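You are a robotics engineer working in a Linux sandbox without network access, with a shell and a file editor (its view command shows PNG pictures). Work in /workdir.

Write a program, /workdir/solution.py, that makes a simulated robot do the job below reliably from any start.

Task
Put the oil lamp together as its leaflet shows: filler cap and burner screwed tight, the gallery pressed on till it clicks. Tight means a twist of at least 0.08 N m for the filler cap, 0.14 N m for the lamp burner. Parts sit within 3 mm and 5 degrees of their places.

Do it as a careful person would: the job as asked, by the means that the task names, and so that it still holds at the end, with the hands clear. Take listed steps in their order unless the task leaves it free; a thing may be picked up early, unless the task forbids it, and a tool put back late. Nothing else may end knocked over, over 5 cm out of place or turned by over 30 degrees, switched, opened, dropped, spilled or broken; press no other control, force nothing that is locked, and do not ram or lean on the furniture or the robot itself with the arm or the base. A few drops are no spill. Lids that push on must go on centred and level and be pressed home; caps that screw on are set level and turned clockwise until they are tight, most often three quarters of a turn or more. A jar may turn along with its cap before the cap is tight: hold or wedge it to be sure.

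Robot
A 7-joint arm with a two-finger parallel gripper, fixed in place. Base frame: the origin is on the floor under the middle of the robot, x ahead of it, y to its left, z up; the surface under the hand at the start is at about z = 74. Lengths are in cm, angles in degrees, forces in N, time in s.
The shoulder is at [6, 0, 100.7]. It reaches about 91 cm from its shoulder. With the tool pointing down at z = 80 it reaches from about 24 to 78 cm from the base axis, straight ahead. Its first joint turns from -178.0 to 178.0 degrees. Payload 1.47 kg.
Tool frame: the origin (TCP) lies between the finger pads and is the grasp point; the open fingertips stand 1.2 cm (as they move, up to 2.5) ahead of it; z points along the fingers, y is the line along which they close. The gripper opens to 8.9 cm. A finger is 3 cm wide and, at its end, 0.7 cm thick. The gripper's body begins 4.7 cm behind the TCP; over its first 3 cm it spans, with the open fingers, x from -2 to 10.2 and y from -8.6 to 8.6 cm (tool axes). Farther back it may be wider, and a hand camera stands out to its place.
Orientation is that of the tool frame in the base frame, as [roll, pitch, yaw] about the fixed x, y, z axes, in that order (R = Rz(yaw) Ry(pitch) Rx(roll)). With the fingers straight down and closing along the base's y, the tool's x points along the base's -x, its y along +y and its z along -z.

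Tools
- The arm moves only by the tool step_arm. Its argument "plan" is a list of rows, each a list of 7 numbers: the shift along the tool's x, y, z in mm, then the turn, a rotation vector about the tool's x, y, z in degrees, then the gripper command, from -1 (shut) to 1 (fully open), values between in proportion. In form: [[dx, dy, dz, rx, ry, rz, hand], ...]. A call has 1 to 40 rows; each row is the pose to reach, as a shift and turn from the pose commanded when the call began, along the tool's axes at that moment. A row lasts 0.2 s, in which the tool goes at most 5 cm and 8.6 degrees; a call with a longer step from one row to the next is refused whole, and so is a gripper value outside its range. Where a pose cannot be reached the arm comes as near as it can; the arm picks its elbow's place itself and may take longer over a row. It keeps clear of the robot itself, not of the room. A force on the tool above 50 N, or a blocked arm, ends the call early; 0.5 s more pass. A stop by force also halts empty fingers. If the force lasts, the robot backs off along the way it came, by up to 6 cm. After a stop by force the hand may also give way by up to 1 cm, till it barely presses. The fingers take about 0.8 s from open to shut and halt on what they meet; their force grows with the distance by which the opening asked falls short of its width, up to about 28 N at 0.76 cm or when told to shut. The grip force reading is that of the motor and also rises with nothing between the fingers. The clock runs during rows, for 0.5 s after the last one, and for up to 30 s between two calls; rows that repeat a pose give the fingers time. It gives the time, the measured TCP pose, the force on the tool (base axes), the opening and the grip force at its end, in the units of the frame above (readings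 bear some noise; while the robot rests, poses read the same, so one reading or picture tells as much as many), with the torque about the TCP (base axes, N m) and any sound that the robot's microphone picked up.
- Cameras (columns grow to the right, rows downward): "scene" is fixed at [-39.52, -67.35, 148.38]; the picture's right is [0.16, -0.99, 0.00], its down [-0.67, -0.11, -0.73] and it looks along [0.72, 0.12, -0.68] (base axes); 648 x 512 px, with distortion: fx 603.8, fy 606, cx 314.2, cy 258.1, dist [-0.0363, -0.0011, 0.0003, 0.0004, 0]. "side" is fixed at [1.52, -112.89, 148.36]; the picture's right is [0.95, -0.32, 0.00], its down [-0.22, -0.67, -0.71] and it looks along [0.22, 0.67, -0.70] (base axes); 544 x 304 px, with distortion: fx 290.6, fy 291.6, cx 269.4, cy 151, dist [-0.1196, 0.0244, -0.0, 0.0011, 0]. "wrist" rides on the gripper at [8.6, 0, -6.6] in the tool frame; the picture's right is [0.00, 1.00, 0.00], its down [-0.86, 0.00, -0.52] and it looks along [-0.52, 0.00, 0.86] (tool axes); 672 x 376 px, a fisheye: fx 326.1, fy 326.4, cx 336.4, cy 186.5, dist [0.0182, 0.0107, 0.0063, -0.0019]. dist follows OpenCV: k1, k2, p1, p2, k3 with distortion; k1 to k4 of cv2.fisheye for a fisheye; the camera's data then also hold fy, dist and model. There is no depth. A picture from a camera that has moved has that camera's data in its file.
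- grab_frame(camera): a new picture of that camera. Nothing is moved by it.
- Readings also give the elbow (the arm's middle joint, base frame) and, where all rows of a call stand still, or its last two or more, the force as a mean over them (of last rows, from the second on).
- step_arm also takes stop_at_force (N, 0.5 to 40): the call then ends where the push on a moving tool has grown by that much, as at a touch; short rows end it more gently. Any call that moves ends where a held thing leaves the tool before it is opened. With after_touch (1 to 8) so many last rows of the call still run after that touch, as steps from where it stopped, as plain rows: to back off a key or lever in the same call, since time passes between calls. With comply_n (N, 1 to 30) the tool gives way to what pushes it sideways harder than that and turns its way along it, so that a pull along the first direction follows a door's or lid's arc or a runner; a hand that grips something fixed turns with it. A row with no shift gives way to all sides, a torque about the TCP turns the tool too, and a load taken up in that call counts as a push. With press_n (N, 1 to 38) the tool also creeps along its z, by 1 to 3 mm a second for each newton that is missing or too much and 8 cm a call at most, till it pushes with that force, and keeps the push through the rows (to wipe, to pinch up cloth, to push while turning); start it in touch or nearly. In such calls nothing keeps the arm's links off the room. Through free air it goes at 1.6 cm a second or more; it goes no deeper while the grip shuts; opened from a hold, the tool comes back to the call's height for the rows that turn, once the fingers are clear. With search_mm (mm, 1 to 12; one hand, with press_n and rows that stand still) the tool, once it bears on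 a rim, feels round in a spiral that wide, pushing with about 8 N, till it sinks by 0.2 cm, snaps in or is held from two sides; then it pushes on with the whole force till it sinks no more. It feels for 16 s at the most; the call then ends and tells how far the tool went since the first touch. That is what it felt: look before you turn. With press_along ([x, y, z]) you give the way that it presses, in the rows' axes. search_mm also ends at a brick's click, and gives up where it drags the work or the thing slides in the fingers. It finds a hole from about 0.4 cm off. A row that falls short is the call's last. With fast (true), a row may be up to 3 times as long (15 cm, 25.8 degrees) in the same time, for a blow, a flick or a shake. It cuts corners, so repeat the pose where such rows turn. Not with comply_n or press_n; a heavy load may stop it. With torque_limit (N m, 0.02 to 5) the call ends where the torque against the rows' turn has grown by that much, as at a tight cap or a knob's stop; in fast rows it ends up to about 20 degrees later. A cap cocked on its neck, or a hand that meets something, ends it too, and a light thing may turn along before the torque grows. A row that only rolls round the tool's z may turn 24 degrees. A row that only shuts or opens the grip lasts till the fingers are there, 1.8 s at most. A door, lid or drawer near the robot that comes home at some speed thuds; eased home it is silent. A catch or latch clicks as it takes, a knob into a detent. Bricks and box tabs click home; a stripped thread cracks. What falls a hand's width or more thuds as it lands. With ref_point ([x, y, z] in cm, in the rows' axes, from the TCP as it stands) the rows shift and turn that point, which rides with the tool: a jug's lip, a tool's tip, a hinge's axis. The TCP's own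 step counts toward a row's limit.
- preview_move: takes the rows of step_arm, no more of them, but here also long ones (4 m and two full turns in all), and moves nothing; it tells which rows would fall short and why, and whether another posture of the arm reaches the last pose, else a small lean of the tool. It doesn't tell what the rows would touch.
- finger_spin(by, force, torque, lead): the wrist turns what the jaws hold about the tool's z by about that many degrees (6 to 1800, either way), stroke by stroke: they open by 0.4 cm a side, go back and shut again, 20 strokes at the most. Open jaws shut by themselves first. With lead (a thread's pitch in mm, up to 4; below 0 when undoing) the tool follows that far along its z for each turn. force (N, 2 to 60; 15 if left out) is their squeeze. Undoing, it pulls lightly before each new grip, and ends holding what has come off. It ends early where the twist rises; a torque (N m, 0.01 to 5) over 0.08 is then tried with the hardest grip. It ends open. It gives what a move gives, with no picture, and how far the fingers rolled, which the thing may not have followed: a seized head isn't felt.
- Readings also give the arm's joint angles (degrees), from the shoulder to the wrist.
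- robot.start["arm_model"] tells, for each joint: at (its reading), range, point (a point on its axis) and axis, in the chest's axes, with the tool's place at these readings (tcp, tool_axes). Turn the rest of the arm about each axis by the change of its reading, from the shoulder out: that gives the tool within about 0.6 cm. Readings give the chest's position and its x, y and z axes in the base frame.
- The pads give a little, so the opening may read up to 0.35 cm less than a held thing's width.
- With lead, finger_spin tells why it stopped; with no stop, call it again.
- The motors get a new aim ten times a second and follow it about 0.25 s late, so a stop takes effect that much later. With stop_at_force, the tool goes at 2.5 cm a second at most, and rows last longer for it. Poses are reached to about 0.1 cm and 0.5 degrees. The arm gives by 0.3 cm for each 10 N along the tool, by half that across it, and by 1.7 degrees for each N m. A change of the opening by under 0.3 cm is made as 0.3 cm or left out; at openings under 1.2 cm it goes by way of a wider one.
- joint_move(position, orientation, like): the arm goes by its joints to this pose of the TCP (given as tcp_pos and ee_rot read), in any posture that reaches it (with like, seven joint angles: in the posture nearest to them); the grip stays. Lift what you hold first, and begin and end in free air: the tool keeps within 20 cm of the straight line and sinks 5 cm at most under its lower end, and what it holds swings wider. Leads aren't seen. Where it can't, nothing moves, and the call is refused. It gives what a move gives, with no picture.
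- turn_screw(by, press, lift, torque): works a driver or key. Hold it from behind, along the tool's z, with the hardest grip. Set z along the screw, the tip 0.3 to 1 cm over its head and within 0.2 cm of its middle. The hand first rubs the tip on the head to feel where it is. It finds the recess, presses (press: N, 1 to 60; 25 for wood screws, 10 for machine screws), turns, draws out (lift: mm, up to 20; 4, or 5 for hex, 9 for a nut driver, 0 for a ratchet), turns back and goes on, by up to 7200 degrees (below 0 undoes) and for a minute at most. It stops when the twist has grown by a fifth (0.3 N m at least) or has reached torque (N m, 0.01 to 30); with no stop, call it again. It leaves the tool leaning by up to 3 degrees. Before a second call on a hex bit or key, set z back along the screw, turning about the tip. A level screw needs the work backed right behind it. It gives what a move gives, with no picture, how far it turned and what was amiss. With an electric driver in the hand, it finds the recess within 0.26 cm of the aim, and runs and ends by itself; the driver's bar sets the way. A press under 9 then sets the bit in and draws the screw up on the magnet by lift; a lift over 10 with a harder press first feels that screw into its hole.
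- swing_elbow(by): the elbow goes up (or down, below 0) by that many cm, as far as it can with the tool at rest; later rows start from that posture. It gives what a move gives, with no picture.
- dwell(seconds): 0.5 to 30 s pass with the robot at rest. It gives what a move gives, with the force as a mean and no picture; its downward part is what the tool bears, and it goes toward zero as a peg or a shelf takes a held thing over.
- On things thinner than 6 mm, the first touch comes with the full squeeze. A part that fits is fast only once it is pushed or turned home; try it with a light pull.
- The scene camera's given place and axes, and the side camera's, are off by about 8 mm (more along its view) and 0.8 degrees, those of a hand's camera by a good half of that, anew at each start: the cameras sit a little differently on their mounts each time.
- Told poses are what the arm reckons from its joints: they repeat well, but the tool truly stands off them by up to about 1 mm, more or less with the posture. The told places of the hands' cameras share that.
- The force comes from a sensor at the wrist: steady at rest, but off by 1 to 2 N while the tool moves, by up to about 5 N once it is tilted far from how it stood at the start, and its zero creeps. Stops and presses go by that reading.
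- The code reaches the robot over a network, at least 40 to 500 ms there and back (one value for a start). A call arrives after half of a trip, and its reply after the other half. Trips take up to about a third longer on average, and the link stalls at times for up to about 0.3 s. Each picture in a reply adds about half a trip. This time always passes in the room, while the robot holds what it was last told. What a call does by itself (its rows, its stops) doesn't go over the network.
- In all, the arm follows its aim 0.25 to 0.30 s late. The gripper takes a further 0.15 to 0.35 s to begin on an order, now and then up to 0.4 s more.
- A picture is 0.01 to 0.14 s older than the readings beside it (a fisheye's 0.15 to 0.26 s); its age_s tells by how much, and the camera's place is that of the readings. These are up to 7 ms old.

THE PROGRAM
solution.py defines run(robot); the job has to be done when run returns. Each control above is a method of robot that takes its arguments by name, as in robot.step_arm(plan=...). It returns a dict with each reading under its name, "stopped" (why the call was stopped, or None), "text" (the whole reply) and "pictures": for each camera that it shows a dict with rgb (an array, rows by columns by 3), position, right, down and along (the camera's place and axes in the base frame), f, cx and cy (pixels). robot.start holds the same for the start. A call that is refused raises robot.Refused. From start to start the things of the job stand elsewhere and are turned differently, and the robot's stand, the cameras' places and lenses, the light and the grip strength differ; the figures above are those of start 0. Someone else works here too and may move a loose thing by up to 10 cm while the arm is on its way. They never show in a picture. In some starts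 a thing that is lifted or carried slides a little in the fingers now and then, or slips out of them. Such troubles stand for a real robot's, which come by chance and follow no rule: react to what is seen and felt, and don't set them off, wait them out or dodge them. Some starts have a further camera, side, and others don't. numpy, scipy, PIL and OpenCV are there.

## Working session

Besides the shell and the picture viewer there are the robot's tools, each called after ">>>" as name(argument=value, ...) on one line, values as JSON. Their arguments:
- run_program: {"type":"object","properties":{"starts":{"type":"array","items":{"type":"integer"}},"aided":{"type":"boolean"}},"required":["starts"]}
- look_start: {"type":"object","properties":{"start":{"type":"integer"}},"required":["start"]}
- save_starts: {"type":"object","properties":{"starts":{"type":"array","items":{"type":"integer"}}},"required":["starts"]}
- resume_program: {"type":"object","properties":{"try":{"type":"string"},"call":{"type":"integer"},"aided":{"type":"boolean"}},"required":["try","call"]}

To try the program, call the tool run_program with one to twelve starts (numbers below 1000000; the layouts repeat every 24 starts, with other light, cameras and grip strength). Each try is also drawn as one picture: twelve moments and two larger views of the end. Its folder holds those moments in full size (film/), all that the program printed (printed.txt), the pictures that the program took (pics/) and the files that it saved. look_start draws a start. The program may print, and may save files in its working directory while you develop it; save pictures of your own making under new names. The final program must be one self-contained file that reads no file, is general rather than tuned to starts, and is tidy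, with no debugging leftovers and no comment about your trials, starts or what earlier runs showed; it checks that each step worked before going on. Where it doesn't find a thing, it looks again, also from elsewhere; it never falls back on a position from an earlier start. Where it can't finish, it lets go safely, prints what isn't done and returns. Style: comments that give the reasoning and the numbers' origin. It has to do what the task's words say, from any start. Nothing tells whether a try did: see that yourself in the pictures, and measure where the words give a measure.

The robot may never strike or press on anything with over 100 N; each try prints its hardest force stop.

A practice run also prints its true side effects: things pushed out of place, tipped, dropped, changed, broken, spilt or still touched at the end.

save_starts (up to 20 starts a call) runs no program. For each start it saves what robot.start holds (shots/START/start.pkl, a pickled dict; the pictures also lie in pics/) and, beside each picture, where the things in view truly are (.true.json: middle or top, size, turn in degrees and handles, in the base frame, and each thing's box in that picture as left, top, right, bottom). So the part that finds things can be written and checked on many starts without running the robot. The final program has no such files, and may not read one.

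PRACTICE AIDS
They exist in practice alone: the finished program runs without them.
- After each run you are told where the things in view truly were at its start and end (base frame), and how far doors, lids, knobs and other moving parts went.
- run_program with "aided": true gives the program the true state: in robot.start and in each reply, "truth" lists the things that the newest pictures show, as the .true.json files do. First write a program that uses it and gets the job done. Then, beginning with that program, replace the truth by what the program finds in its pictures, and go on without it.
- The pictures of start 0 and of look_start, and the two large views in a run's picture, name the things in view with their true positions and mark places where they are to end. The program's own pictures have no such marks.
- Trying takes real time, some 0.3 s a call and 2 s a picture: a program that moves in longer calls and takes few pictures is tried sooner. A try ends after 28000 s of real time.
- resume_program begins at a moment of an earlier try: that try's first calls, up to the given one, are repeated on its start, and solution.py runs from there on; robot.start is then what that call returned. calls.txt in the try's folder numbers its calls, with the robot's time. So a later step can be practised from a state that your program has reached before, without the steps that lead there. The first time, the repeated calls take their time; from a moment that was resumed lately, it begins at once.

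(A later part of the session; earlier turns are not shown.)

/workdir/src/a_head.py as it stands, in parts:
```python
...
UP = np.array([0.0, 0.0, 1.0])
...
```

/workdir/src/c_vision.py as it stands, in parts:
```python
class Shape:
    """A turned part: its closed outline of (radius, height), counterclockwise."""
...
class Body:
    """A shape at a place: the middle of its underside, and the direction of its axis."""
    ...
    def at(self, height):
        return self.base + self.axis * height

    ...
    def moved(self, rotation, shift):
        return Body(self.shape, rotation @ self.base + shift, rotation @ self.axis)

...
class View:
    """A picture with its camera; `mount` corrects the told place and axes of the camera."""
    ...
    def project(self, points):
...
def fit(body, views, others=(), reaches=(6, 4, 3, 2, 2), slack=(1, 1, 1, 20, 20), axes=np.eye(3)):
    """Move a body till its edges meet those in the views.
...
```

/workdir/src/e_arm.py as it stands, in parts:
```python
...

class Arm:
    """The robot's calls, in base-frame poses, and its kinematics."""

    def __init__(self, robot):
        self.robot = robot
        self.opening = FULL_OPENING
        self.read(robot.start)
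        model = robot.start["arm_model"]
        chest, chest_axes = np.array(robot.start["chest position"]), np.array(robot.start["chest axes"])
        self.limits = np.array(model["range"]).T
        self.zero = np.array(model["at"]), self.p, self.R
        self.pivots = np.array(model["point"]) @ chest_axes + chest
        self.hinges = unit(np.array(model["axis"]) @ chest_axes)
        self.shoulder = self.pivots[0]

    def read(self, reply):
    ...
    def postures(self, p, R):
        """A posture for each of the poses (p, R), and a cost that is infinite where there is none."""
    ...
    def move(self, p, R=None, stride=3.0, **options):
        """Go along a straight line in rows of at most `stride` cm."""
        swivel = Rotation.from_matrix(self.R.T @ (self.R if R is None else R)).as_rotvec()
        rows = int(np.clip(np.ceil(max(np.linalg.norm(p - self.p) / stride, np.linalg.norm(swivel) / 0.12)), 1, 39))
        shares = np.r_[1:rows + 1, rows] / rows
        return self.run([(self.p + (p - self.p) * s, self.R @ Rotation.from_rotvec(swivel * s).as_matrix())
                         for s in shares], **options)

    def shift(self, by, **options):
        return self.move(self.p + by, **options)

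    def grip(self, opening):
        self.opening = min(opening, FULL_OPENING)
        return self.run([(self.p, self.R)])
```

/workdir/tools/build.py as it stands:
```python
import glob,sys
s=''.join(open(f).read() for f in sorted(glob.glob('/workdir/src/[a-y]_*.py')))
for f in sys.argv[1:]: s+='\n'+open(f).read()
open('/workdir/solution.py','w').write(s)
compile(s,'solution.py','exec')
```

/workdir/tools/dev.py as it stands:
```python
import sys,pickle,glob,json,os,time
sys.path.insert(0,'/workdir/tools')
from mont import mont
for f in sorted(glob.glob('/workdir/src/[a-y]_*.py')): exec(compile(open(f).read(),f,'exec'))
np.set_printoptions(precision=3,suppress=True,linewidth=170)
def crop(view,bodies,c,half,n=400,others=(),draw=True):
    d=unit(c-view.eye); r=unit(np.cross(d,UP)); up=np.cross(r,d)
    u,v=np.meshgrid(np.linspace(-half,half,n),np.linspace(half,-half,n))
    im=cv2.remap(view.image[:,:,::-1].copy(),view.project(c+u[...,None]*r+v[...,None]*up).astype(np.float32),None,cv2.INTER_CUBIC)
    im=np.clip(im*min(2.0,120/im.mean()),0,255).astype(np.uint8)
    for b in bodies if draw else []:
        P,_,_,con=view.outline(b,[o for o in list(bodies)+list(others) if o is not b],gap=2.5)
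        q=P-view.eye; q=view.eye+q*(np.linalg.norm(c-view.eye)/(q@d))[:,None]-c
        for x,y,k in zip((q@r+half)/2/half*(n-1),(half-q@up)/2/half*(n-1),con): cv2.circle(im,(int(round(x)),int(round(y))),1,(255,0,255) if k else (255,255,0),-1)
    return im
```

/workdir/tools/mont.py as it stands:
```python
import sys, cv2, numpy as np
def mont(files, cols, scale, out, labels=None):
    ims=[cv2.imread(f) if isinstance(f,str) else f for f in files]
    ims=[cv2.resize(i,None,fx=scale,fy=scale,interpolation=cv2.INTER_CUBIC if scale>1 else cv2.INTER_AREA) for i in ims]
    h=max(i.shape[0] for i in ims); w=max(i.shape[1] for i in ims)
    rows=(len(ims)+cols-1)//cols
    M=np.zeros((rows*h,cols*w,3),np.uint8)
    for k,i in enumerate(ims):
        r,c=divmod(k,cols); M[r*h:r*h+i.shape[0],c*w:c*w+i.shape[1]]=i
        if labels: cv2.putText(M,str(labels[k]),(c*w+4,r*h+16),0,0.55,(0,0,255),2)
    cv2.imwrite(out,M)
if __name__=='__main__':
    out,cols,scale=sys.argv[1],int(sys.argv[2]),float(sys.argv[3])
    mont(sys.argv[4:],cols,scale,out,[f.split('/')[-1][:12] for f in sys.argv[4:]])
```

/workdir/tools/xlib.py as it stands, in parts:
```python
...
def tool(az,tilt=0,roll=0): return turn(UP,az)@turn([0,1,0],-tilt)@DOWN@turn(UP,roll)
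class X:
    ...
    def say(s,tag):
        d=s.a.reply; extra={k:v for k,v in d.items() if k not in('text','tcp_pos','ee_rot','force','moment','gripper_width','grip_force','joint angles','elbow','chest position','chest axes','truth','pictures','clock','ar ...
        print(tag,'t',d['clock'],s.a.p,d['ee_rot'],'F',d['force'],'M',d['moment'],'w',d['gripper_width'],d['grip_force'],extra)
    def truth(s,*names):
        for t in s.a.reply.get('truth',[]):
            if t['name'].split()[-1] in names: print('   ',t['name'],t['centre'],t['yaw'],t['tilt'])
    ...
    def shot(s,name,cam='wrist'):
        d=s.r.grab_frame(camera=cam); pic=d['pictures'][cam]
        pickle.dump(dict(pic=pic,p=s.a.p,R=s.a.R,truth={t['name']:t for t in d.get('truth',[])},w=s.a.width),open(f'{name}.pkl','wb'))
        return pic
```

>>> run_program(starts=[1], aided=true)

```text
start 1: the program ran to its end; ended at 81 s after 30 calls; force stops 0; side effects: none; picture: runs/008_start1/film.png
truly, at the start (base frame, cm): lamp font middle [65.9, -4.7, 80.8], turned -162.0 degrees; tube wick middle [73.4, 13.8, 77.0], turned 68.0 degrees; shade ring middle [71.1, 29.6, 75.9], turned 86.0 degrees; flame spreader middle [51.7, 22.6, 76.7], turned 163.0 degrees; lamp chimney middle [51.3, -37.4, 82.2], turned 69.0 degrees; lamp shade middle [71.3, -25.5, 79.5], turned -20.0 degrees; dust cover middle [67.2, -42.6, 76.4], turned 97.0 degrees; filler cap middle [57.5, 26.0, 75.9], turned 156.0 degrees; lamp burner middle [51.8, 33.6, 77.3], turned 118.0 degrees; chimney gallery middle [64.7, 14.2, 76.5], turned -81.0 degrees; burner board middle [62.6, 23.2, 75.3], turned -95.0 degrees
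truly, at the end (base frame, cm): lamp font middle [65.8, -4.7, 80.8], turned -162.0 degrees; tube wick middle [73.4, 13.8, 77.0], turned 68.0 degrees; shade ring middle [71.1, 29.6, 75.9], turned 86.0 degrees; flame spreader middle [51.7, 22.6, 76.7], turned 163.0 degrees; lamp chimney middle [51.3, -37.4, 82.2], turned 69.0 degrees; lamp shade middle [71.3, -25.5, 79.5], turned -20.0 degrees; dust cover middle [67.2, -42.6, 76.4], turned 97.0 degrees; filler cap middle [61.4, -6.2, 83.2], turned 93.0 degrees; lamp burner middle [51.8, 33.6, 77.3], turned 118.0 degrees; chimney gallery middle [64.7, 14.2, 76.5], turned -81.0 degrees; shade board middle [63.7, -32.2, 74.5], turned -93.0 degrees; burner board middle [62.6, 23.2, 75.3], turned -95.0 degrees; oil lamp leaflet middle [91.5, -31.5, 87.3], turned -89.0 degrees; treat puzzle leaflet middle [91.9, 20.0, 87.3], turned -90.0 degrees
85.0] F [0.0, 0.0, 0.1] M [0.0, 0.0, 0.0] w 4.01 0.1 {}
grip t 22.3 [57.43 26.01 78.08] [180.0, 0.0, 85.0] F [-0.1, 0.0, 0.2] M [0.0, 0.0, 0.0] w 2.18 27.6 {'mean force': [-0.13, -0.11, 0.08]}
    filler cap [57.4, 26.0, 75.9] 156.0 1
up t 24.7 [57.46 25.99 90.07] [180.0, 0.1, 85.0] F [-0.3, -0.3, -0.5] M [0.04, -0.05, 0.0] w 2.18 27.5 {}
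travel cost [0.001] want [ -6.  20.  -0. 101.  -0.  59. -24.] got [ 24.1  23.9 -35.4 100.3  15.7  60.9 -34.6] err [-0.04   0.011 -0.1  ] None
over t 29.4 [61.61 -6.04 87.51] [-179.8, 0.0, 18.0] F [-0.3, 0.0, -0.3] M [0.0, -0.05, 0.0] w 2.18 28.3 {}
    filler cap [61.6, -6.0, 85.3] 89.0 1
touch t 33.1 [61.65 -6.1  86.11] [-179.8, 0.1, 18.0] F [-0.5, -0.5, 0.0] M [0.05, 0.01, 0.0] w 2.18 27.8 {'stopped': "stopped in row 12: the force on the tool changed by as much as was asked; the commanded pose now lies on the row's line, as far along as the tool got", 'stopped in row 12': "the force on the tool changed by as much as was asked; the commanded pose now lies on the row's line, as far along as the tool got"}
    lamp font [65.9, -4.7, 80.8] -162.0 0
    filler cap [61.6, -6.1, 84.0] 89.0 1
spin t 52.5 [61.34 -6.15 86.06] [-179.7, 0.2, -162.4] F [0.1, 0.0, -0.5] M [0.0, 0.01, 0.0] w 3.33 0.0 {'mean force': [-0.6, -0.03, -0.8], 'fingers rolled': 360.0, 'strokes': 3}
clock: 52.5
tcp_pos: [61.34, -6.15, 86.06]
ee_rot: [-179.7, 0.2, -162.4]
force: [0.1, 0.0, -0.5]
mean force: [-0.6, -0.03, -0.8]
moment: [0.0, 0.01, 0.0]
gripper_width: 3.33
grip_force: 0.0
joint angles: [36.5, 33.0, -50.2, 103.8, 29.7, 57.1, 136.7]
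elbow: [23.5, 7.91, 123.41]
chest position: [0.02, -0.0, 100.71]
chest axes: [[1.0, 0.0, 0.0], [0.0, 1.0, 0.0], [0.0, 0.0, 1.0]]
fingers rolled: 360.0
strokes: 3
    lamp font [65.8, -4.7, 80.8] -162.0 0
    filler cap [61.4, -6.1, 83.4] 93.0 0
spin t 80.0 [61.29 -6.16 85.91] [-179.6, -0.2, -162.2] F [-0.5, -0.2, -0.3] M [0.03, -0.07, 0.0] w 3.23 0.0 {'mean force': [-0.43, -0.02, -0.38], 'fingers rolled': 360.0, 'strokes': 3}
clock: 80.0
tcp_pos: [61.29, -6.16, 85.91]
ee_rot: [-179.6, -0.2, -162.2]
force: [-0.5, -0.2, -0.3]
mean force: [-0.43, -0.02, -0.38]
moment: [0.03, -0.07, 0.0]
gripper_width: 3.23
grip_force: 0.0
joint angles: [27.6, 28.6, -38.9, 104.3, 21.0, 54.6, 142.0]
elbow: [23.09, 5.18, 124.51]
chest position: [0.02, -0.0, 100.71]
chest axes: [[1.0, 0.0, 0.0], [0.0, 1.0, 0.0], [0.0, 0.0, 1.0]]
fingers rolled: 360.0
strokes: 3
    lamp font [65.8, -4.7, 80.8] -162.0 0
    filler cap [61.4, -6.2, 83.2] 93.0 0
```

```bash
cd /workdir && head -9 runs/008_start1/printed.txt | cut -c1-200; tail -8 runs/008_start1/calls.txt; cat > tools/x1.py <<'E'
def run(robot):
    x=X(robot); a=x.a
    for k in range(2):
        t=time.time(); a.read(robot.finger_spin(by=360,force=15,torque=0.12,lead=2)); x.say('spin'); print(time.time()-t); x.shot(f'spin{k}'); x.truth('cap','font')
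E
python3 tools/build.py tools/xlib.py tools/x1.py
```

```text
travel cost [0.04] want [ 27.  26.  -0.  99.  -0.  55. -58.] got [ 39.3  26.6 -14.7  98.7   7.9  55.8 -63.2] err [ 0.01  0.   -0.01] None
(0.02, 0, 0) [57.46 26.02 87.01] [58.2  34.59 93.67] [-0.045 -0.515 -0.856]
(0.02, 0, 0) [57.46 26.02 87.01] [58.2  34.59 93.66] [-0.045 -0.515 -0.856]
(0.05, 0, 0) [57.59 26.05 87.01] [58.31 34.6  93.66] [-0.045 -0.515 -0.856]
(-0.05, 0, 0) [57.53 26.02 86.98] [58.27 34.58 93.63] [-0.045 -0.515 -0.856]
(0, 0.03, 0) [57.54 26.01 86.99] [58.27 34.59 93.64] [-0.045 -0.515 -0.856]
(0, 0.03, 0) [57.46 26.06 87.01] [58.2  34.64 93.63] [-0.045 -0.515 -0.856]
(0, -0.06, 0) [57.54 26.01 86.98] [58.28 34.6  93.62] [-0.045 -0.515 -0.856]
down t 20.2 [57.43 26.   78.04] [180.0, 0.0, 85.0] F [0.0, 0.0, 0.1] M [0.0, 0.0, 0.0] w 4.01 0.1 {}
23 29.4 s step_arm
24 29.7 s grab_frame
25 33.1 s step_arm
26 33.4 s grab_frame
27 52.5 s finger_spin
28 52.9 s grab_frame
29 80.0 s finger_spin
30 80.3 s grab_frame
```

>>> resume_program(try="008_start1", call=29, aided=true)

```text
start 1: the program ran to its end; ended at 117 s after 4 calls; force stops 0; side effects: none; picture: runs/009_start1/film.png
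truly, at the start (base frame, cm): lamp font middle [65.9, -4.7, 80.8], turned -162.0 degrees; tube wick middle [73.4, 13.8, 77.0], turned 68.0 degrees; shade ring middle [71.1, 29.6, 75.9], turned 86.0 degrees; flame spreader middle [51.7, 22.6, 76.7], turned 163.0 degrees; lamp chimney middle [51.3, -37.4, 82.2], turned 69.0 degrees; lamp shade middle [71.3, -25.5, 79.5], turned -20.0 degrees; dust cover middle [67.2, -42.6, 76.4], turned 97.0 degrees; filler cap middle [57.5, 26.0, 75.9], turned 156.0 degrees; lamp burner middle [51.8, 33.6, 77.3], turned 118.0 degrees; chimney gallery middle [64.7, 14.2, 76.5], turned -81.0 degrees; burner board middle [62.6, 23.2, 75.3], turned -95.0 degrees
truly, at the end (base frame, cm): lamp font middle [65.8, -4.7, 80.8], turned -162.0 degrees; tube wick middle [73.4, 13.8, 77.0], turned 68.0 degrees; shade ring middle [71.1, 29.6, 75.9], turned 86.0 degrees; flame spreader middle [51.7, 22.6, 76.7], turned 163.0 degrees; lamp chimney middle [51.3, -37.4, 82.2], turned 69.0 degrees; lamp shade middle [71.3, -25.5, 79.5], turned -20.0 degrees; dust cover middle [67.2, -42.6, 76.4], turned 97.0 degrees; filler cap middle [61.3, -6.2, 83.1], turned -113.0 degrees; lamp burner middle [51.8, 33.6, 77.3], turned 118.0 degrees; chimney gallery middle [64.7, 14.2, 76.5], turned -81.0 degrees; shade board middle [63.7, -32.2, 74.5], turned -93.0 degrees; burner board middle [62.6, 23.2, 75.3], turned -95.0 degrees; oil lamp leaflet middle [91.5, -31.5, 87.3], turned -89.0 degrees; treat puzzle leaflet middle [91.9, 20.0, 87.3], turned -90.0 degrees
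spin t 103.8 [61.3  -6.16 85.85] [-179.5, -0.7, -128.8] F [-0.4, -0.1, -0.3] M [0.03, -0.06, 0.0] w 3.23 0.1 {'stopped': 'the twist at the wrist rose to the torque asked for', 'mean force': [-0.34, -0.3, -0.19], 'fingers rolled': 160.0, 'strokes': 3}
22.770556449890137
    lamp font [65.8, -4.7, 80.8] -162.0 0
    filler cap [61.3, -6.2, 83.1] -113.0 0
spin t 116.1 [61.33 -6.12 85.84] [-179.5, -0.6, -131.7] F [-0.2, -0.4, -0.1] M [0.06, -0.03, 0.0] w 3.23 0.1 {'stopped': 'the twist at the wrist rose to the torque asked for', 'mean force': [-0.14, -0.17, -0.1], 'fingers rolled': 1.0, 'strokes': 2}
12.222636699676514
    lamp font [65.8, -4.7, 80.8] -162.0 0
    filler cap [61.3, -6.2, 83.1] -113.0 0
```

```bash
cd /workdir && tail -5 runs/009_start1/calls.txt; cat > src/d_hand.py <<'E'


FULL_OPENING = 8.88
CAMERA = np.array([8.65, 0.0, -6.65])
CAMERA_AXIS = np.array([-0.517, 0.0, 0.856])


def fingertip(opening):
    """How far the fingertips stand ahead of the TCP: they ride on parallel links 5.5 cm long."""
    return np.sqrt(5.5 ** 2 - (opening / 2 - 0.9) ** 2) - 3.0


def finger_boxes(opening):
    """Pads, their backs and the knuckles, as ranges of x, y and z in the tool frame."""
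    y, z = opening / 2, fingertip(opening)
    one = [((-1.5, 1.5), (y, y + 0.7), (z - 4.2, z)),
           ((-0.9, 0.9), (y + 0.7, y + 1.35), (z - 4.2, z - 0.9)),
           ((-1.5, 1.5), (y - 0.1, y + 2.1), (z - 7.0, z - 3.9))]
    return np.array(one + [(xs, (-ys[1], -ys[0]), zs) for xs, ys, zs in one])


def box_points(box, gap):
    """Points at most `gap` apart on the faces of a box."""
    ticks = [np.linspace(low, high, int(np.ceil((high - low) / gap)) + 1) for low, high in box]
    points = np.stack(np.meshgrid(*ticks), -1).reshape(-1, 3)
    return points[(points[:, :, None] == np.asarray(box)).any((1, 2))]
E
python3 - <<'E'
s=open('/workdir/src/e_arm.py').read()
s='\n\n'+s[s.index('class Arm:'):]
open('/workdir/src/e_arm.py','w').write(s)
E
cat >> src/c_vision.py <<'E'
E
python3 - <<'E'
exec(open('/workdir/tools/dev.py').read())
mount=pickle.load(open('v/mount1.pkl','rb'))
ims=[]
for f in ['runs/005_start1/leaf0.pkl','runs/008_start1/pre.pkl','runs/008_start1/over.pkl','runs/008_start1/spin1.pkl']:
    d=pickle.load(open(f,'rb')); v=View(d['pic'],mount); S=2
    im=cv2.resize(np.clip(255*(d['pic']['rgb'][:,:,::-1]/255.)**0.7,0,255).astype(np.uint8),None,fx=S,fy=S,interpolation=cv2.INTER_CUBIC)
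    for b in finger_boxes(d['w']):
        P=box_points(b,0.25); P=P[((P[:,:,None]==b).any(2)).sum(1)>=2]
        for u in v.project(P@d['R'].T+d['p']): cv2.circle(im,tuple(np.round((u+.5)*S-.5).astype(int)),1,(0,0,255),-1)
    ims.append(im[250:,150:1150])
mont(ims,2,1,'v/a.png')
E
```

```text
29 80.0 s finger_spin
30 103.8 s finger_spin
31 104.1 s grab_frame
32 116.1 s finger_spin
33 116.4 s grab_frameTraceback (most recent call last):
  File "<stdin>", line 7, in <module>
  File "/workdir/src/d_hand.py", line 15, in finger_boxes
    y, z = opening / 2, fingertip(opening)
           ~~~~~~~~^~~
TypeError: unsupported operand type(s) for /: 'NoneType' and 'int'
```

View /workdir/v/a.png

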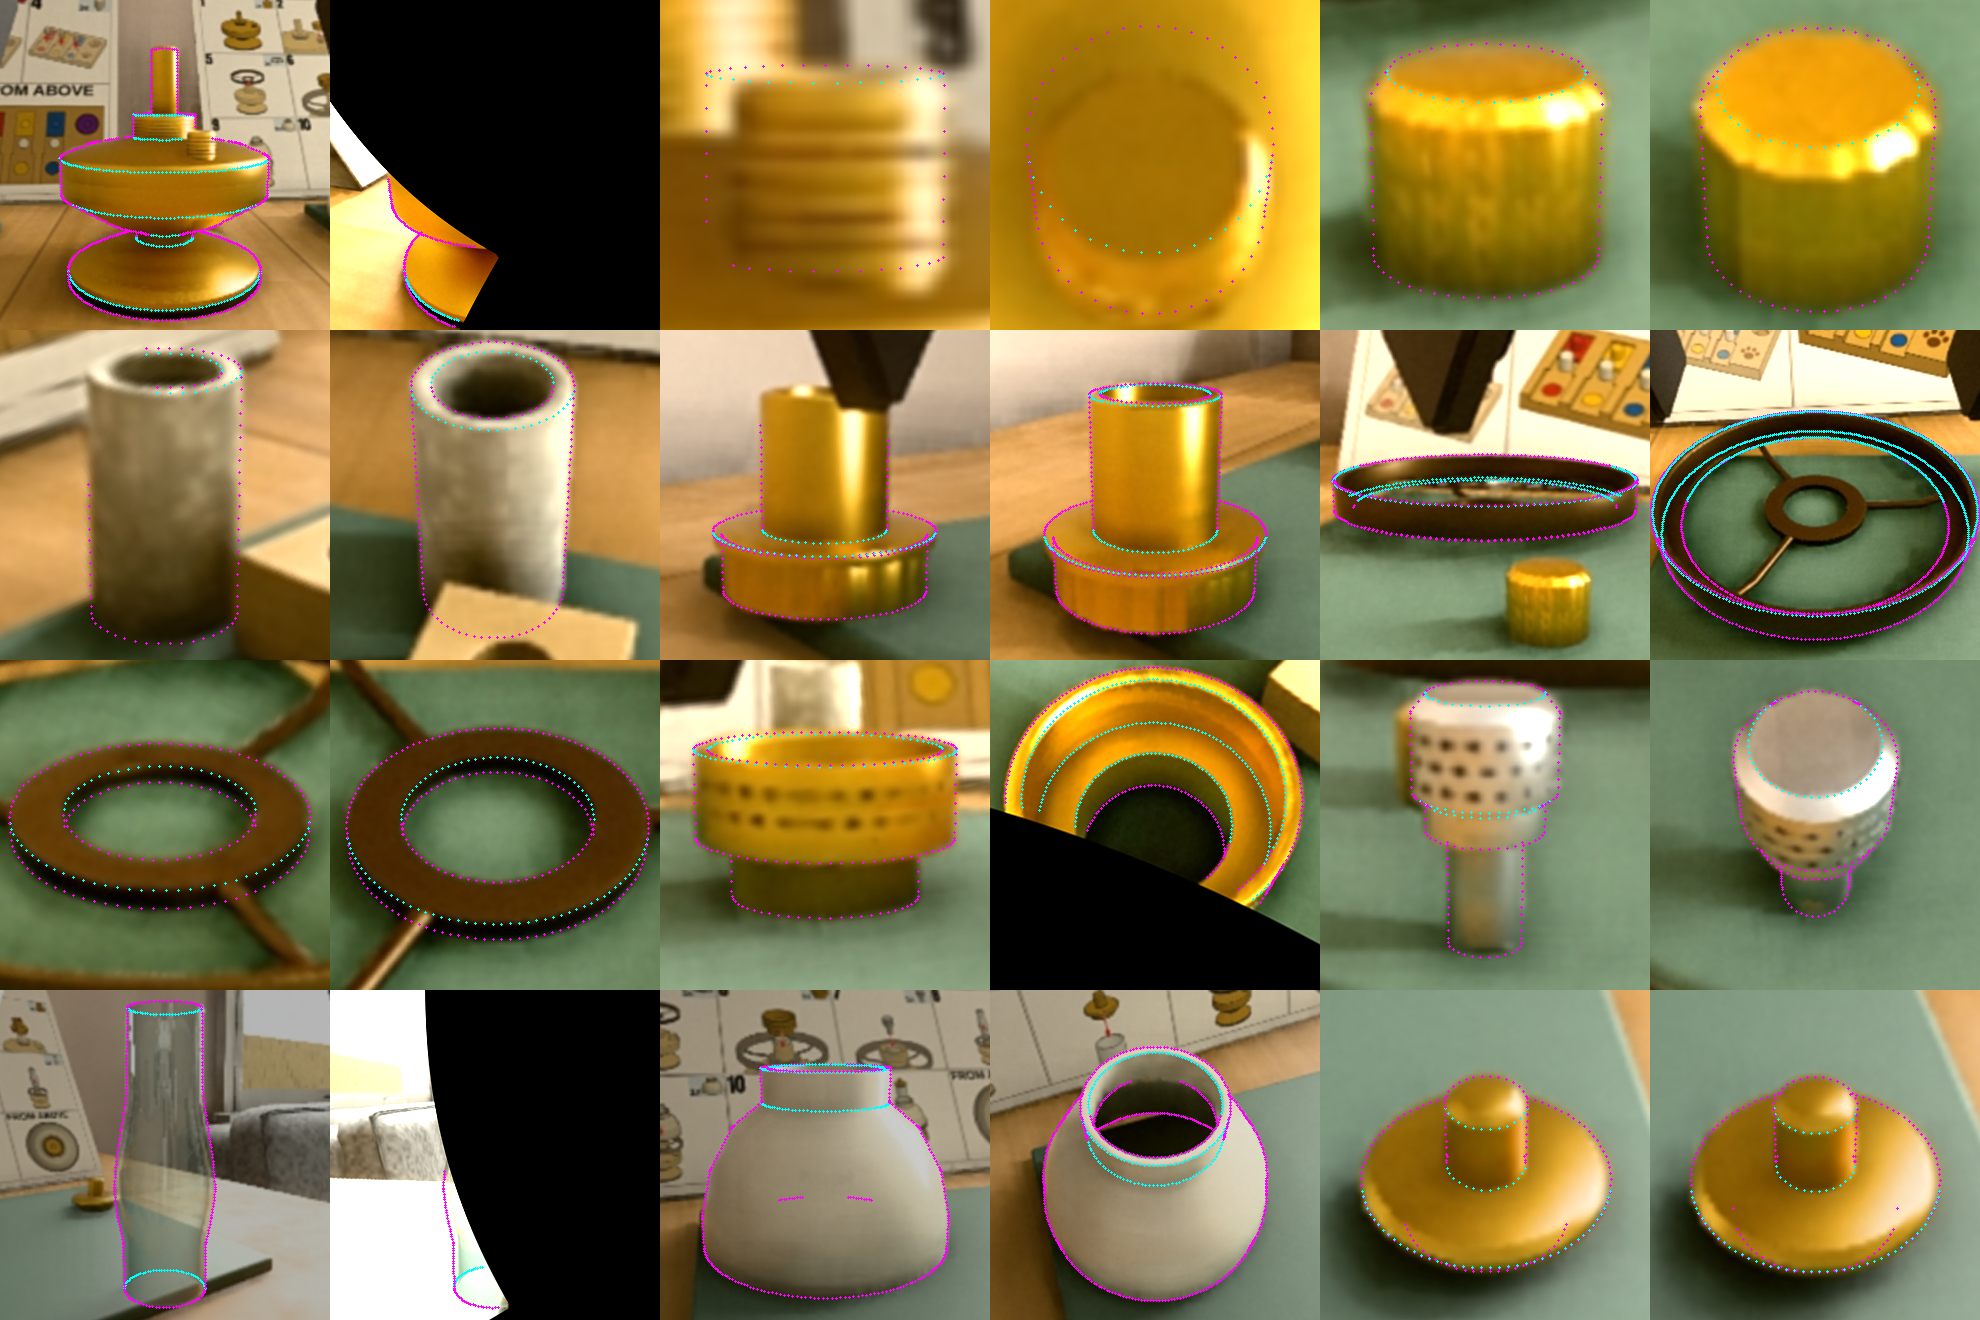

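```bash
cd /workdir && python3 - <<'E'
exec(open('/workdir/tools/dev.py').read())
mount=pickle.load(open('v/mount1.pkl','rb'))
ims=[]
for f in ['runs/005_start1/leaf0.pkl','runs/008_start1/pre.pkl','runs/008_start1/over.pkl','runs/008_start1/spin1.pkl']:
    d=pickle.load(open(f,'rb')); v=View(d['pic'],mount); S=2
    im=cv2.resize(np.clip(255*(d['pic']['rgb'][:,:,::-1]/255.)**0.7,0,255).astype(np.uint8),None,fx=S,fy=S,interpolation=cv2.INTER_CUBIC)
    for b in finger_boxes(d['w'] or 8.88):
        P=box_points(b,0.25); P=P[((P[:,:,None]==b).any(2)).sum(1)>=2]
        for u in v.project(P@d['R'].T+d['p']): cv2.circle(im,tuple(np.round((u+.5)*S-.5).astype(int)),1,(0,0,255),-1)
    ims.append(im[300:,200:1100])
mont(ims,2,0.85,'v/c.png')
E
```

```text
(no output)
```

View /workdir/v/c.png

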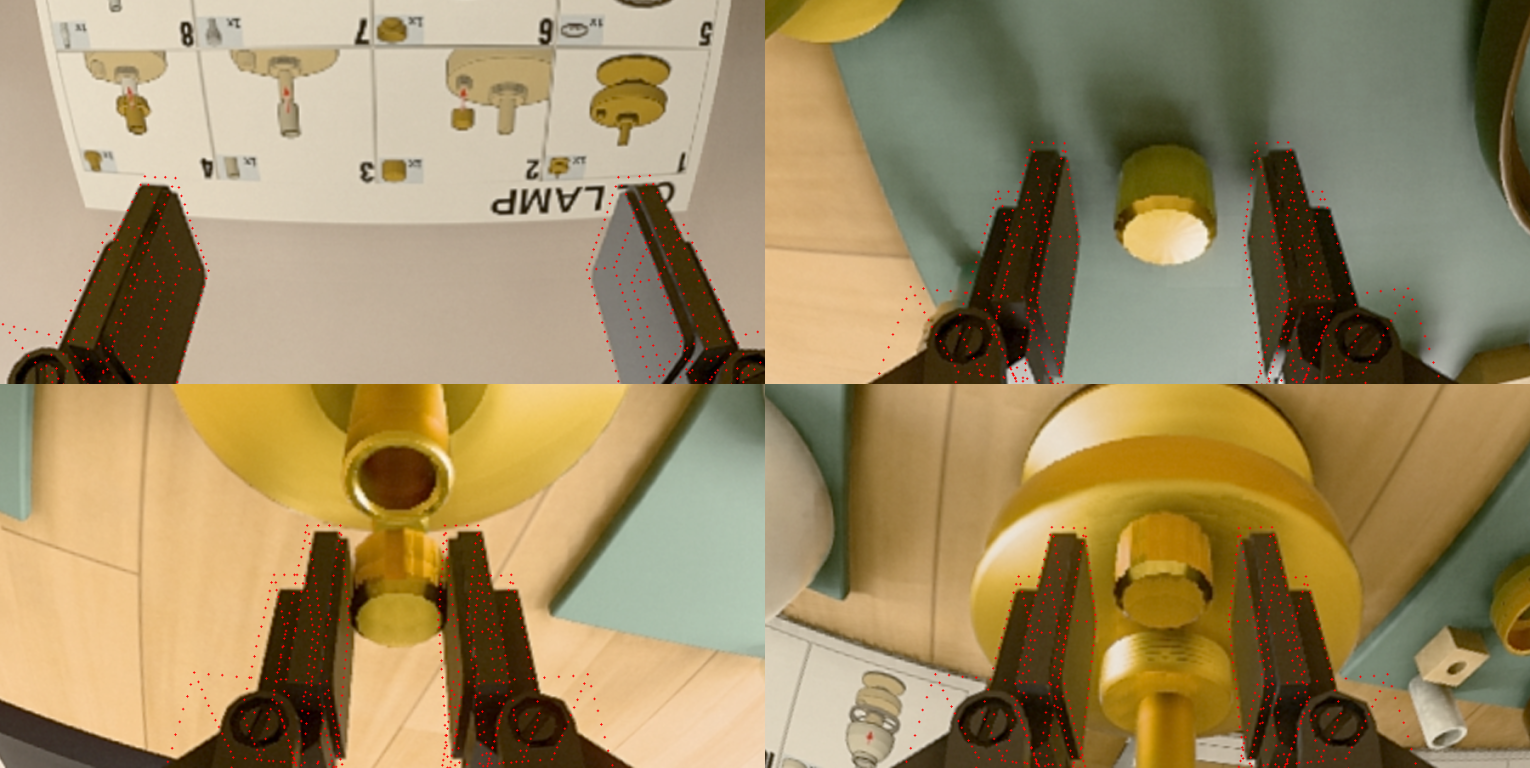

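```bash
cd /workdir && cat > src/b_parts.py <<'E'


OUTLINES = {
    "font": [(0, 0), (5.97, 0), (5.97, 0.5), (5.0, 1.0), (3.4, 1.72), (1.78, 2.2), (1.78, 2.8), (3.8, 3.66), (6.17, 5.26), (6.17, 7.4), (4.73, 8.0), (1.87, 8.47), (1.87, 9.8), (0.79, 9.8), (0.79, 13.55), (0.57, 13.55), (0.57, 10), (0, 10)],
    "neck": [(0, 0), (0.7, 0), (0.7, 1.2), (0, 1.2)],
    "cap": [(0, 1.4), (0.8, 1.4), (0.8, 0), (1.08, 0), (1.08, 1.58), (0.91, 1.8), (0, 1.8)],
    "wick": [(0.87, 0), (1.16, 0), (1.16, 4), (0.87, 4)],
    "burner": [(1.95, 0), (2.42, 0), (2.42, 1.3), (2.6, 1.3), (2.6, 1.45), (1.47, 1.45), (1.47, 4.66), (1.23, 4.66), (1.23, 1.25), (1.95, 1.25)],
    "ring": [(6.0, 0.67), (6.88, 0.67), (6.88, 1.98), (6.65, 1.98), (6.65, 0.9), (6.0, 0.9)],
    "hub": [(1.55, 0), (2.41, 0), (2.41, 0.3), (1.55, 0.3)],
    "gallery": [(1.53, 0), (1.85, 0), (1.85, 1.2), (2.55, 1.2), (2.55, 2.95), (2.28, 2.95), (2.28, 1.47), (1.53, 1.47)],
    "spreader": [(0, 0), (0.49, 0), (0.49, 1.6), (0.78, 1.6), (0.78, 2.0), (0.94, 2.12), (0.94, 3.15), (0.75, 3.4), (0, 3.4)],
    "chimney": [(0, 0), (2.18, 0), (2.18, 2.6), (2.47, 4.06), (2.62, 5.5), (2.46, 7.24), (1.93, 10.34), (1.82, 14.5), (0, 14.5)],
    "shade": [(6.16, 0), (6.49, 0), (6.47, 1.62), (5.98, 3.86), (4.81, 6.0), (3.25, 7.3), (3.25, 9.0), (2.89, 9.0), (2.89, 7.3), (5.6, 4.1)],
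    "cover": [(0, 0), (1.5, 0), (1.5, 0.7), (2.22, 0.7), (2.22, 0.92), (0.7, 1.2), (0.7, 2.6), (0, 2.8)],
}
E
cat >> tools/xlib.py <<'E'
S={n:Shape(o,n=='chimney') for n,o in OUTLINES.items()}
MOUNT=pickle.load(open('/workdir/v/mount1.pkl','rb'))
def view(x,name):
    v=View(x.shot(name),MOUNT); a=x.a
    for b in finger_boxes(a.width):
        cv2.fillConvexPoly(v.blocked,cv2.convexHull(np.round(v.project(box_points(b,1)@a.R.T+a.p)).astype(np.int32)),1)
    return v
def jm(x,p,R):
    a=x.a; q,c=a.postures(p,R); t=time.time()
    a.read(x.r.joint_move(position=[float(v) for v in p],orientation=Rotation.from_matrix(R).as_euler('xyz',degrees=True).tolist(),like=q[0].tolist())); print('jm',c,q[0].round(),a.q,a.p-p,round(time.time()-t,1))
def pick(x,n,base,R,h,depth,w,off=np.zeros(3),safe=93):
    a=x.a; b=Body(S[n],base); tcp=b.at(h)+off-R[:,2]*(fingertip(w)-depth)
    if a.p[2]<safe: a.shift(UP*(safe-a.p[2]))
    a.grip(w+1.6); jm(x,np.r_[tcp[:2],max(safe-6,tcp[2]+4)],R); a.move(tcp,R,stop_at_force=6,stride=1); x.say(n+' down')
    a.grip(0); x.say('grip'); x.truth(n)
    held=b.moved(a.R.T,-a.R.T@a.p); a.shift(UP*6); return held
def align(x,n,held,R,font,z,others=(),safe=0):
    a=x.a; b=held.moved(R,np.zeros(3)); tcp=font.at(z)-b.base
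    if safe: jm(x,np.r_[a.p[:2]*0.8,safe],a.R)
    jm(x,tcp+UP*2.5,R); a.move(tcp,R)
    for k in range(2):
        v=view(x,f'{n}{k}'); b0=held.moved(a.R,a.p)
        b=fit(b0,[v],others,slack=(.5,.5,.05,5,1),axes=a.R[:,[0,2,1]]) if 0 else fit(b0,[v],others,slack=(.3,.1,.3,1,5),axes=a.R)
        f=fit(font,[v],[b,*others],slack=(.5,.5,.01,.01,.01))
        print('  inhand shift',a.R.T@(b.base-b0.base),'axis',b.axis,'font',f.base,'err',(f.base-b.base)[:2]); x.truth(n,'font')
        if k==0: a.shift((f.base-b.base)*[1,1,0])
    return f,b
E
cat > tools/x1.py <<'E'
def run(robot):
    x=X(robot); a=x.a; a.opening=3.3
    font=Body(S['font'],[65.85,-4.68,74])
    held=pick(x,'wick',[73.42,13.82,75],tool(10,15,0),3.0,1.0,2.3)
    f,b=align(x,'wick',held,tool(0,15,0),font,14.2,safe=95)
    a.shift(-UP*4.8,stride=0.3,stop_at_force=3); x.say('touch'); x.truth('wick','font'); view(x,'wick2')
    a.grip(4); x.truth('wick'); a.shift(UP*4); view(x,'wick3'); x.truth('wick')
    held=pick(x,'burner',[51.75,33.67,75],tool(35,0,90),3.5,1.2,2.94)
    f,b=align(x,'burner',held,tool(0,0,-90),font,14.4,safe=96)
    a.shift(-UP*6,stride=0.3,stop_at_force=3); x.say('touch'); x.truth('burner','wick','font'); view(x,'burner2')
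E
python3 tools/build.py tools/xlib.py tools/x1.py
```

```text
(no output)
```

>>> resume_program(try="009_start1", call=30, aided=true)

```text
start 1: the program ran to its end; ended at 161 s after 31 calls; force stops 0; side effects: lamp burner is still touched; picture: runs/010_start1/film.png
truly, at the start (base frame, cm): lamp font middle [65.9, -4.7, 80.8], turned -162.0 degrees; tube wick middle [73.4, 13.8, 77.0], turned 68.0 degrees; shade ring middle [71.1, 29.6, 75.9], turned 86.0 degrees; flame spreader middle [51.7, 22.6, 76.7], turned 163.0 degrees; lamp chimney middle [51.3, -37.4, 82.2], turned 69.0 degrees; lamp shade middle [71.3, -25.5, 79.5], turned -20.0 degrees; dust cover middle [67.2, -42.6, 76.4], turned 97.0 degrees; filler cap middle [57.5, 26.0, 75.9], turned 156.0 degrees; lamp burner middle [51.8, 33.6, 77.3], turned 118.0 degrees; chimney gallery middle [64.7, 14.2, 76.5], turned -81.0 degrees; burner board middle [62.6, 23.2, 75.3], turned -95.0 degrees
truly, at the end (base frame, cm): lamp font middle [65.8, -4.7, 80.8], turned -162.0 degrees; tube wick middle [65.9, -4.7, 85.8], turned 58.0 degrees; shade ring middle [71.1, 29.6, 75.9], turned 86.0 degrees; flame spreader middle [51.7, 22.6, 76.7], turned 163.0 degrees; lamp chimney middle [51.3, -37.4, 82.2], turned 69.0 degrees; lamp shade middle [71.3, -25.5, 79.5], turned -20.0 degrees; dust cover middle [67.2, -42.6, 76.4], turned 97.0 degrees; filler cap middle [61.3, -6.2, 83.1], turned -113.0 degrees; lamp burner middle [65.8, -4.7, 85.6], turned -97.0 degrees; chimney gallery middle [64.7, 14.2, 76.5], turned -81.0 degrees; shade board middle [63.7, -32.2, 74.5], turned -93.0 degrees; burner board middle [62.6, 23.2, 75.3], turned -95.0 degrees; treat puzzle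 leaflet middle [91.9, 20.0, 87.3], turned -90.0 degrees; oil lamp leaflet middle [91.5, -31.5, 87.3], turned -89.0 degrees
.789 73.992] err [0.018 0.01 ]
    lamp font [65.8, -4.7, 80.8] -162.0 0
    tube wick [65.8, -4.7, 90.2] 58.0 0
  inhand shift [-0.077  0.096  0.033] axis [ 0.009 -0.002  1.   ] font [65.777 -4.787 73.992] err [0.007 0.011]
    lamp font [65.8, -4.7, 80.8] -162.0 0
    tube wick [65.8, -4.7, 90.2] 58.0 0
touch t 128.3 [65.43 -4.66 88.28] [-179.8, -14.9, -0.3] F [-0.7, 0.2, 0.3] M [-0.03, -0.07, 0.0] w 2.31 28.1 {'stopped': "stopped in row 17: the force on the tool changed by as much as was asked; the commanded pose now lies on the row's line, as far along as the tool got", 'stopped in row 17': "the force on the tool changed by as much as was asked; the commanded pose now lies on the row's line, as far along as the tool got"}
    lamp font [65.8, -4.7, 80.8] -162.0 0
    tube wick [65.8, -4.7, 85.8] 58.0 0
    tube wick [65.8, -4.7, 85.8] 58.0 0
    tube wick [65.8, -4.7, 85.8] 58.0 0
jm [3.514] [ 57. -47.   2. 139.   3.  88. 165.] [ 25.7  24.7  12.3 101.2  -6.5  54.8  95.7] [-0.07  0.03 -0.02] 1.9
burner down t 141.8 [51.79 33.64 79.78] [179.9, -0.1, -54.9] F [-0.6, -0.2, 0.0] M [0.04, -0.08, 0.0] w 4.52 0.0 {}
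grip t 144.0 [51.79 33.64 79.79] [-180.0, -0.1, -54.9] F [-0.5, 0.1, 0.0] M [0.0, -0.09, 0.0] w 2.92 27.6 {'mean force': [-0.51, -0.1, -0.05]}
    lamp burner [51.8, 33.7, 77.3] 118.0 0
jm [inf] [ 52. -61.  10. 127.  10. 114. 167.] [ 96.2  -7.9 -56.9 122.8  -7.4  61.6  97.9] [ 0.006 -0.064  0.   ] 3.1
jm [inf] [ -9.  43.  -0.  43.   0.  89. -47.] [-26.4  28.7  29.1  83.5 -14.4  71.5 -85.6] [-0.015  0.064 -0.02 ] 5.2
  inhand shift [-0.028  0.018  0.014] axis [ 0.007 -0.003  1.   ] font [65.84  -4.761 73.995] err [-0.014 -0.036]
    lamp font [65.8, -4.7, 80.8] -162.0 0
    lamp burner [65.8, -4.6, 90.8] -97.0 0
  inhand shift [-0.084  0.037 -0.053] axis [-0.001  0.032  0.999] font [65.835 -4.767 74.   ] err [-0.028  0.013]
    lamp font [65.8, -4.7, 80.8] -162.0 0
    lamp burner [65.8, -4.6, 90.8] -97.0 0
touch t 160.8 [65.81 -4.7  88.06] [-179.9, 0.0, 89.8] F [-0.3, -0.1, 0.2] M [0.04, 0.02, 0.02] w 2.92 27.7 {'stopped': "stopped in row 19: the force on the tool changed by as much as was asked; the commanded pose now lies on the row's line, as far along as the tool got", 'stopped in row 19': "the force on the tool changed by as much as was asked; the commanded pose now lies on the row's line, as far along as the tool got"}
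    lamp font [65.8, -4.7, 80.8] -162.0 0
    tube wick [65.9, -4.7, 85.8] 58.0 0
    lamp burner [65.8, -4.7, 85.6] -97.0 0
```

```bash
cd /workdir && python3 - <<'E'
s=open('/workdir/src/e_arm.py').read()
s=s.replace('''        self.zero = np.array(model["at"]), self.p, self.R
''','''        tool_axes = Rotation.from_matrix((np.array(model["tool_axes"]) @ chest_axes).T).as_matrix()
        self.zero = np.array(model["at"]), np.array(model["tcp"]) @ chest_axes + chest, tool_axes
''')
open('/workdir/src/e_arm.py','w').write(s)
E
tail -3 runs/010_start1/calls.txt
cat > tools/x1.py <<'E'
def roll(x,deg,step=20,**kw):
    a=x.a; n=int(np.ceil(abs(deg)/step)); hand=2*a.opening/FULL_OPENING-1; t=time.time()
    a.read(x.r.step_arm(plan=[[0,0,0,0,0,deg*(k+1)/n,hand] for k in range(n)],**kw)); x.say(f'roll {deg} q7 {a.q[6]} real {time.time()-t:.1f}'); x.truth('burner','font')
def run(robot):
    x=X(robot); a=x.a; a.opening=0
    print(a.q, a.reply.get('text'))
    for k in range(5):
        roll(x,180,press_n=3,comply_n=2,torque_limit=0.2)
        if a.reply['stopped']: break
        a.grip(3.8); roll(x,-180,23.5); a.grip(0); x.say('regrip')
    roll(x,20,2,torque_limit=0.2)
    a.grip(3.8);x.say('open'); a.grip(0); x.say('regrip')
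    a.read(robot.finger_spin(by=90,force=15,torque=0.2,lead=2)); x.say('spin'); x.truth('burner','font')
E
python3 tools/build.py tools/xlib.py tools/x1.py
```

```text
59 156.0 s grab_frame
60 160.8 s step_arm
61 161.1 s grab_frame
```

>>> resume_program(try="010_start1", call=60, aided=true)

```text
start 1: the program ran to its end; ended at 179 s after 9 calls; force stops 0; side effects: none; picture: runs/011_start1/film.png
truly, at the start (base frame, cm): lamp font middle [65.9, -4.7, 80.8], turned -162.0 degrees; tube wick middle [73.4, 13.8, 77.0], turned 68.0 degrees; shade ring middle [71.1, 29.6, 75.9], turned 86.0 degrees; flame spreader middle [51.7, 22.6, 76.7], turned 163.0 degrees; lamp chimney middle [51.3, -37.4, 82.2], turned 69.0 degrees; lamp shade middle [71.3, -25.5, 79.5], turned -20.0 degrees; dust cover middle [67.2, -42.6, 76.4], turned 97.0 degrees; filler cap middle [57.5, 26.0, 75.9], turned 156.0 degrees; lamp burner middle [51.8, 33.6, 77.3], turned 118.0 degrees; chimney gallery middle [64.7, 14.2, 76.5], turned -81.0 degrees; burner board middle [62.6, 23.2, 75.3], turned -95.0 degrees
truly, at the end (base frame, cm): lamp font middle [65.8, -4.7, 80.8], turned -162.0 degrees; tube wick middle [65.7, -4.7, 85.8], turned 50.0 degrees; shade ring middle [71.1, 29.6, 75.9], turned 86.0 degrees; flame spreader middle [51.7, 22.6, 76.7], turned 163.0 degrees; lamp chimney middle [51.3, -37.4, 82.2], turned 69.0 degrees; lamp shade middle [71.3, -25.5, 79.5], turned -20.0 degrees; dust cover middle [67.2, -42.6, 76.4], turned 97.0 degrees; filler cap middle [61.3, -6.2, 83.1], turned -113.0 degrees; lamp burner middle [65.8, -4.7, 85.6], turned 73.0 degrees; chimney gallery middle [64.7, 14.2, 76.5], turned -81.0 degrees; shade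 board middle [63.7, -32.2, 74.5], turned -93.0 degrees; burner board middle [62.6, 23.2, 75.3], turned -95.0 degrees; treat puzzle leaflet middle [91.9, 20.0, 87.3], turned -90.0 degrees; oil lamp leaflet middle [91.5, -31.5, 87.3], turned -89.0 degrees
 90.1]
force: [-0.1, 0.0, -1.5]
moment: [0.01, -0.02, 0.0]
gripper_width: 2.92
grip_force: 28.0
joint angles: [-26.9, 30.7, 28.8, 88.1, -15.6, 65.3, -85.1]
elbow: [24.01, -6.31, 123.6]
joints allow a turn about the tool's z of: [280.0, -110.0]
chest position: [0.02, -0.0, 100.71]
chest axes: [[1.0, 0.0, 0.0], [0.0, 1.0, 0.0], [0.0, 0.0, 1.0]]
stopped in row 8: the force on the tool changed by as much as was asked; the commanded pose now lies on the row's line, as far along as the tool got
roll 180 q7 84.2 real 3.7 t 162.6 [65.85 -4.76 90.18] [-179.6, 0.1, -89.9] F [-0.4, -0.2, -0.9] M [0.01, -0.06, 0.0] w 2.92 28.2 {}
    lamp font [65.8, -4.7, 80.8] -162.0 0
    lamp burner [65.9, -4.7, 87.7] 83.0 1
roll -180 q7 -85.7 real 1.9 t 166.8 [65.87 -4.74 90.2 ] [179.7, -0.1, 90.3] F [-0.3, -0.1, -0.3] M [0.03, -0.04, 0.0] w 3.88 0.1 {}
    lamp font [65.8, -4.7, 80.8] -162.0 0
    lamp burner [65.8, -4.7, 85.6] 81.0 0
regrip t 168.8 [65.9  -4.71 90.39] [179.7, -0.1, 90.3] F [-0.4, 0.1, 0.9] M [-0.01, -0.04, 0.0] w 0.0 21.9 {'stopped': 'stopped in row 1: the held thing left the tool; the commanded pose is now the measured one', 'mean force': [-1.93, -0.14, 0.95], 'stopped in row 1': 'the held thing left the tool; the commanded pose is now the measured one'}
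roll 180 q7 -80.5 real 1.5 t 169.9 [65.92 -4.74 90.39] [179.7, 0.0, 84.6] F [-1.0, 0.0, 0.6] M [-0.03, -0.04, 0.0] w 0.0 23.0 {'stopped': 'stopped in row 2: the held thing left the tool; the commanded pose is now the measured one', 'stopped in row 2': 'the held thing left the tool; the commanded pose is now the measured one'}
    lamp font [65.8, -4.7, 80.8] -162.0 0
    lamp burner [65.8, -4.7, 85.6] 73.0 0
roll 20 q7 -61.9 real 2.9 t 172.9 [65.98 -4.75 90.38] [179.7, -0.1, 64.8] F [-0.2, 0.0, -0.5] M [0.0, -0.03, 0.0] w 0.0 22.8 {}
    lamp font [65.8, -4.7, 80.8] -162.0 0
    lamp burner [65.8, -4.7, 85.6] 73.0 0
open t 174.6 [65.97 -4.76 90.37] [179.7, -0.1, 64.8] F [-0.3, -0.2, -0.4] M [0.03, -0.04, 0.0] w 3.81 0.0 {'mean force': [-0.18, -0.08, -0.24]}
regrip t 176.2 [65.98 -4.76 90.37] [179.7, -0.1, 64.8] F [-0.2, 0.1, -0.4] M [-0.01, -0.03, 0.01] w 0.0 22.1 {'mean force': [-0.51, -0.02, 0.05]}
spin t 178.6 [65.98 -4.76 90.38] [179.7, -0.1, 64.8] F [-0.1, 0.0, -0.4] M [0.01, -0.02, 0.01] w 0.0 22.4 {'stopped': 'the jaws are shut, and hold nothing', 'mean force': [-0.19, -0.06, -0.32], 'fingers rolled': 0.0, 'strokes': 0}
    lamp font [65.8, -4.7, 80.8] -162.0 0
    lamp burner [65.8, -4.7, 85.6] 73.0 0
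```

```bash
cd /workdir && tail -11 runs/011_start1/calls.txt | tr '\n' ';'
python3 - <<'E'
s=open('/workdir/tools/x1.py').read()
s=s.replace("    print(a.q, a.reply.get('text'))\n","    a.grip(3.8); a.move(np.array([65.82,-4.7,88.0]),tool(0,0,-90)); a.grip(0); x.say('grip')\n")
open('/workdir/tools/x1.py','w').write(s)
E
python3 tools/build.py tools/xlib.py tools/x1.py
```

```text
59 157.2 s grab_frame;60 159.8 s step_arm;61 162.6 s step_arm;62 164.0 s step_arm;63 166.8 s step_arm;64 168.8 s step_arm;65 169.9 s step_arm;66 172.9 s step_arm;67 174.6 s step_arm;68 176.2 s step_arm;69 178.6 s finger_spin;
```

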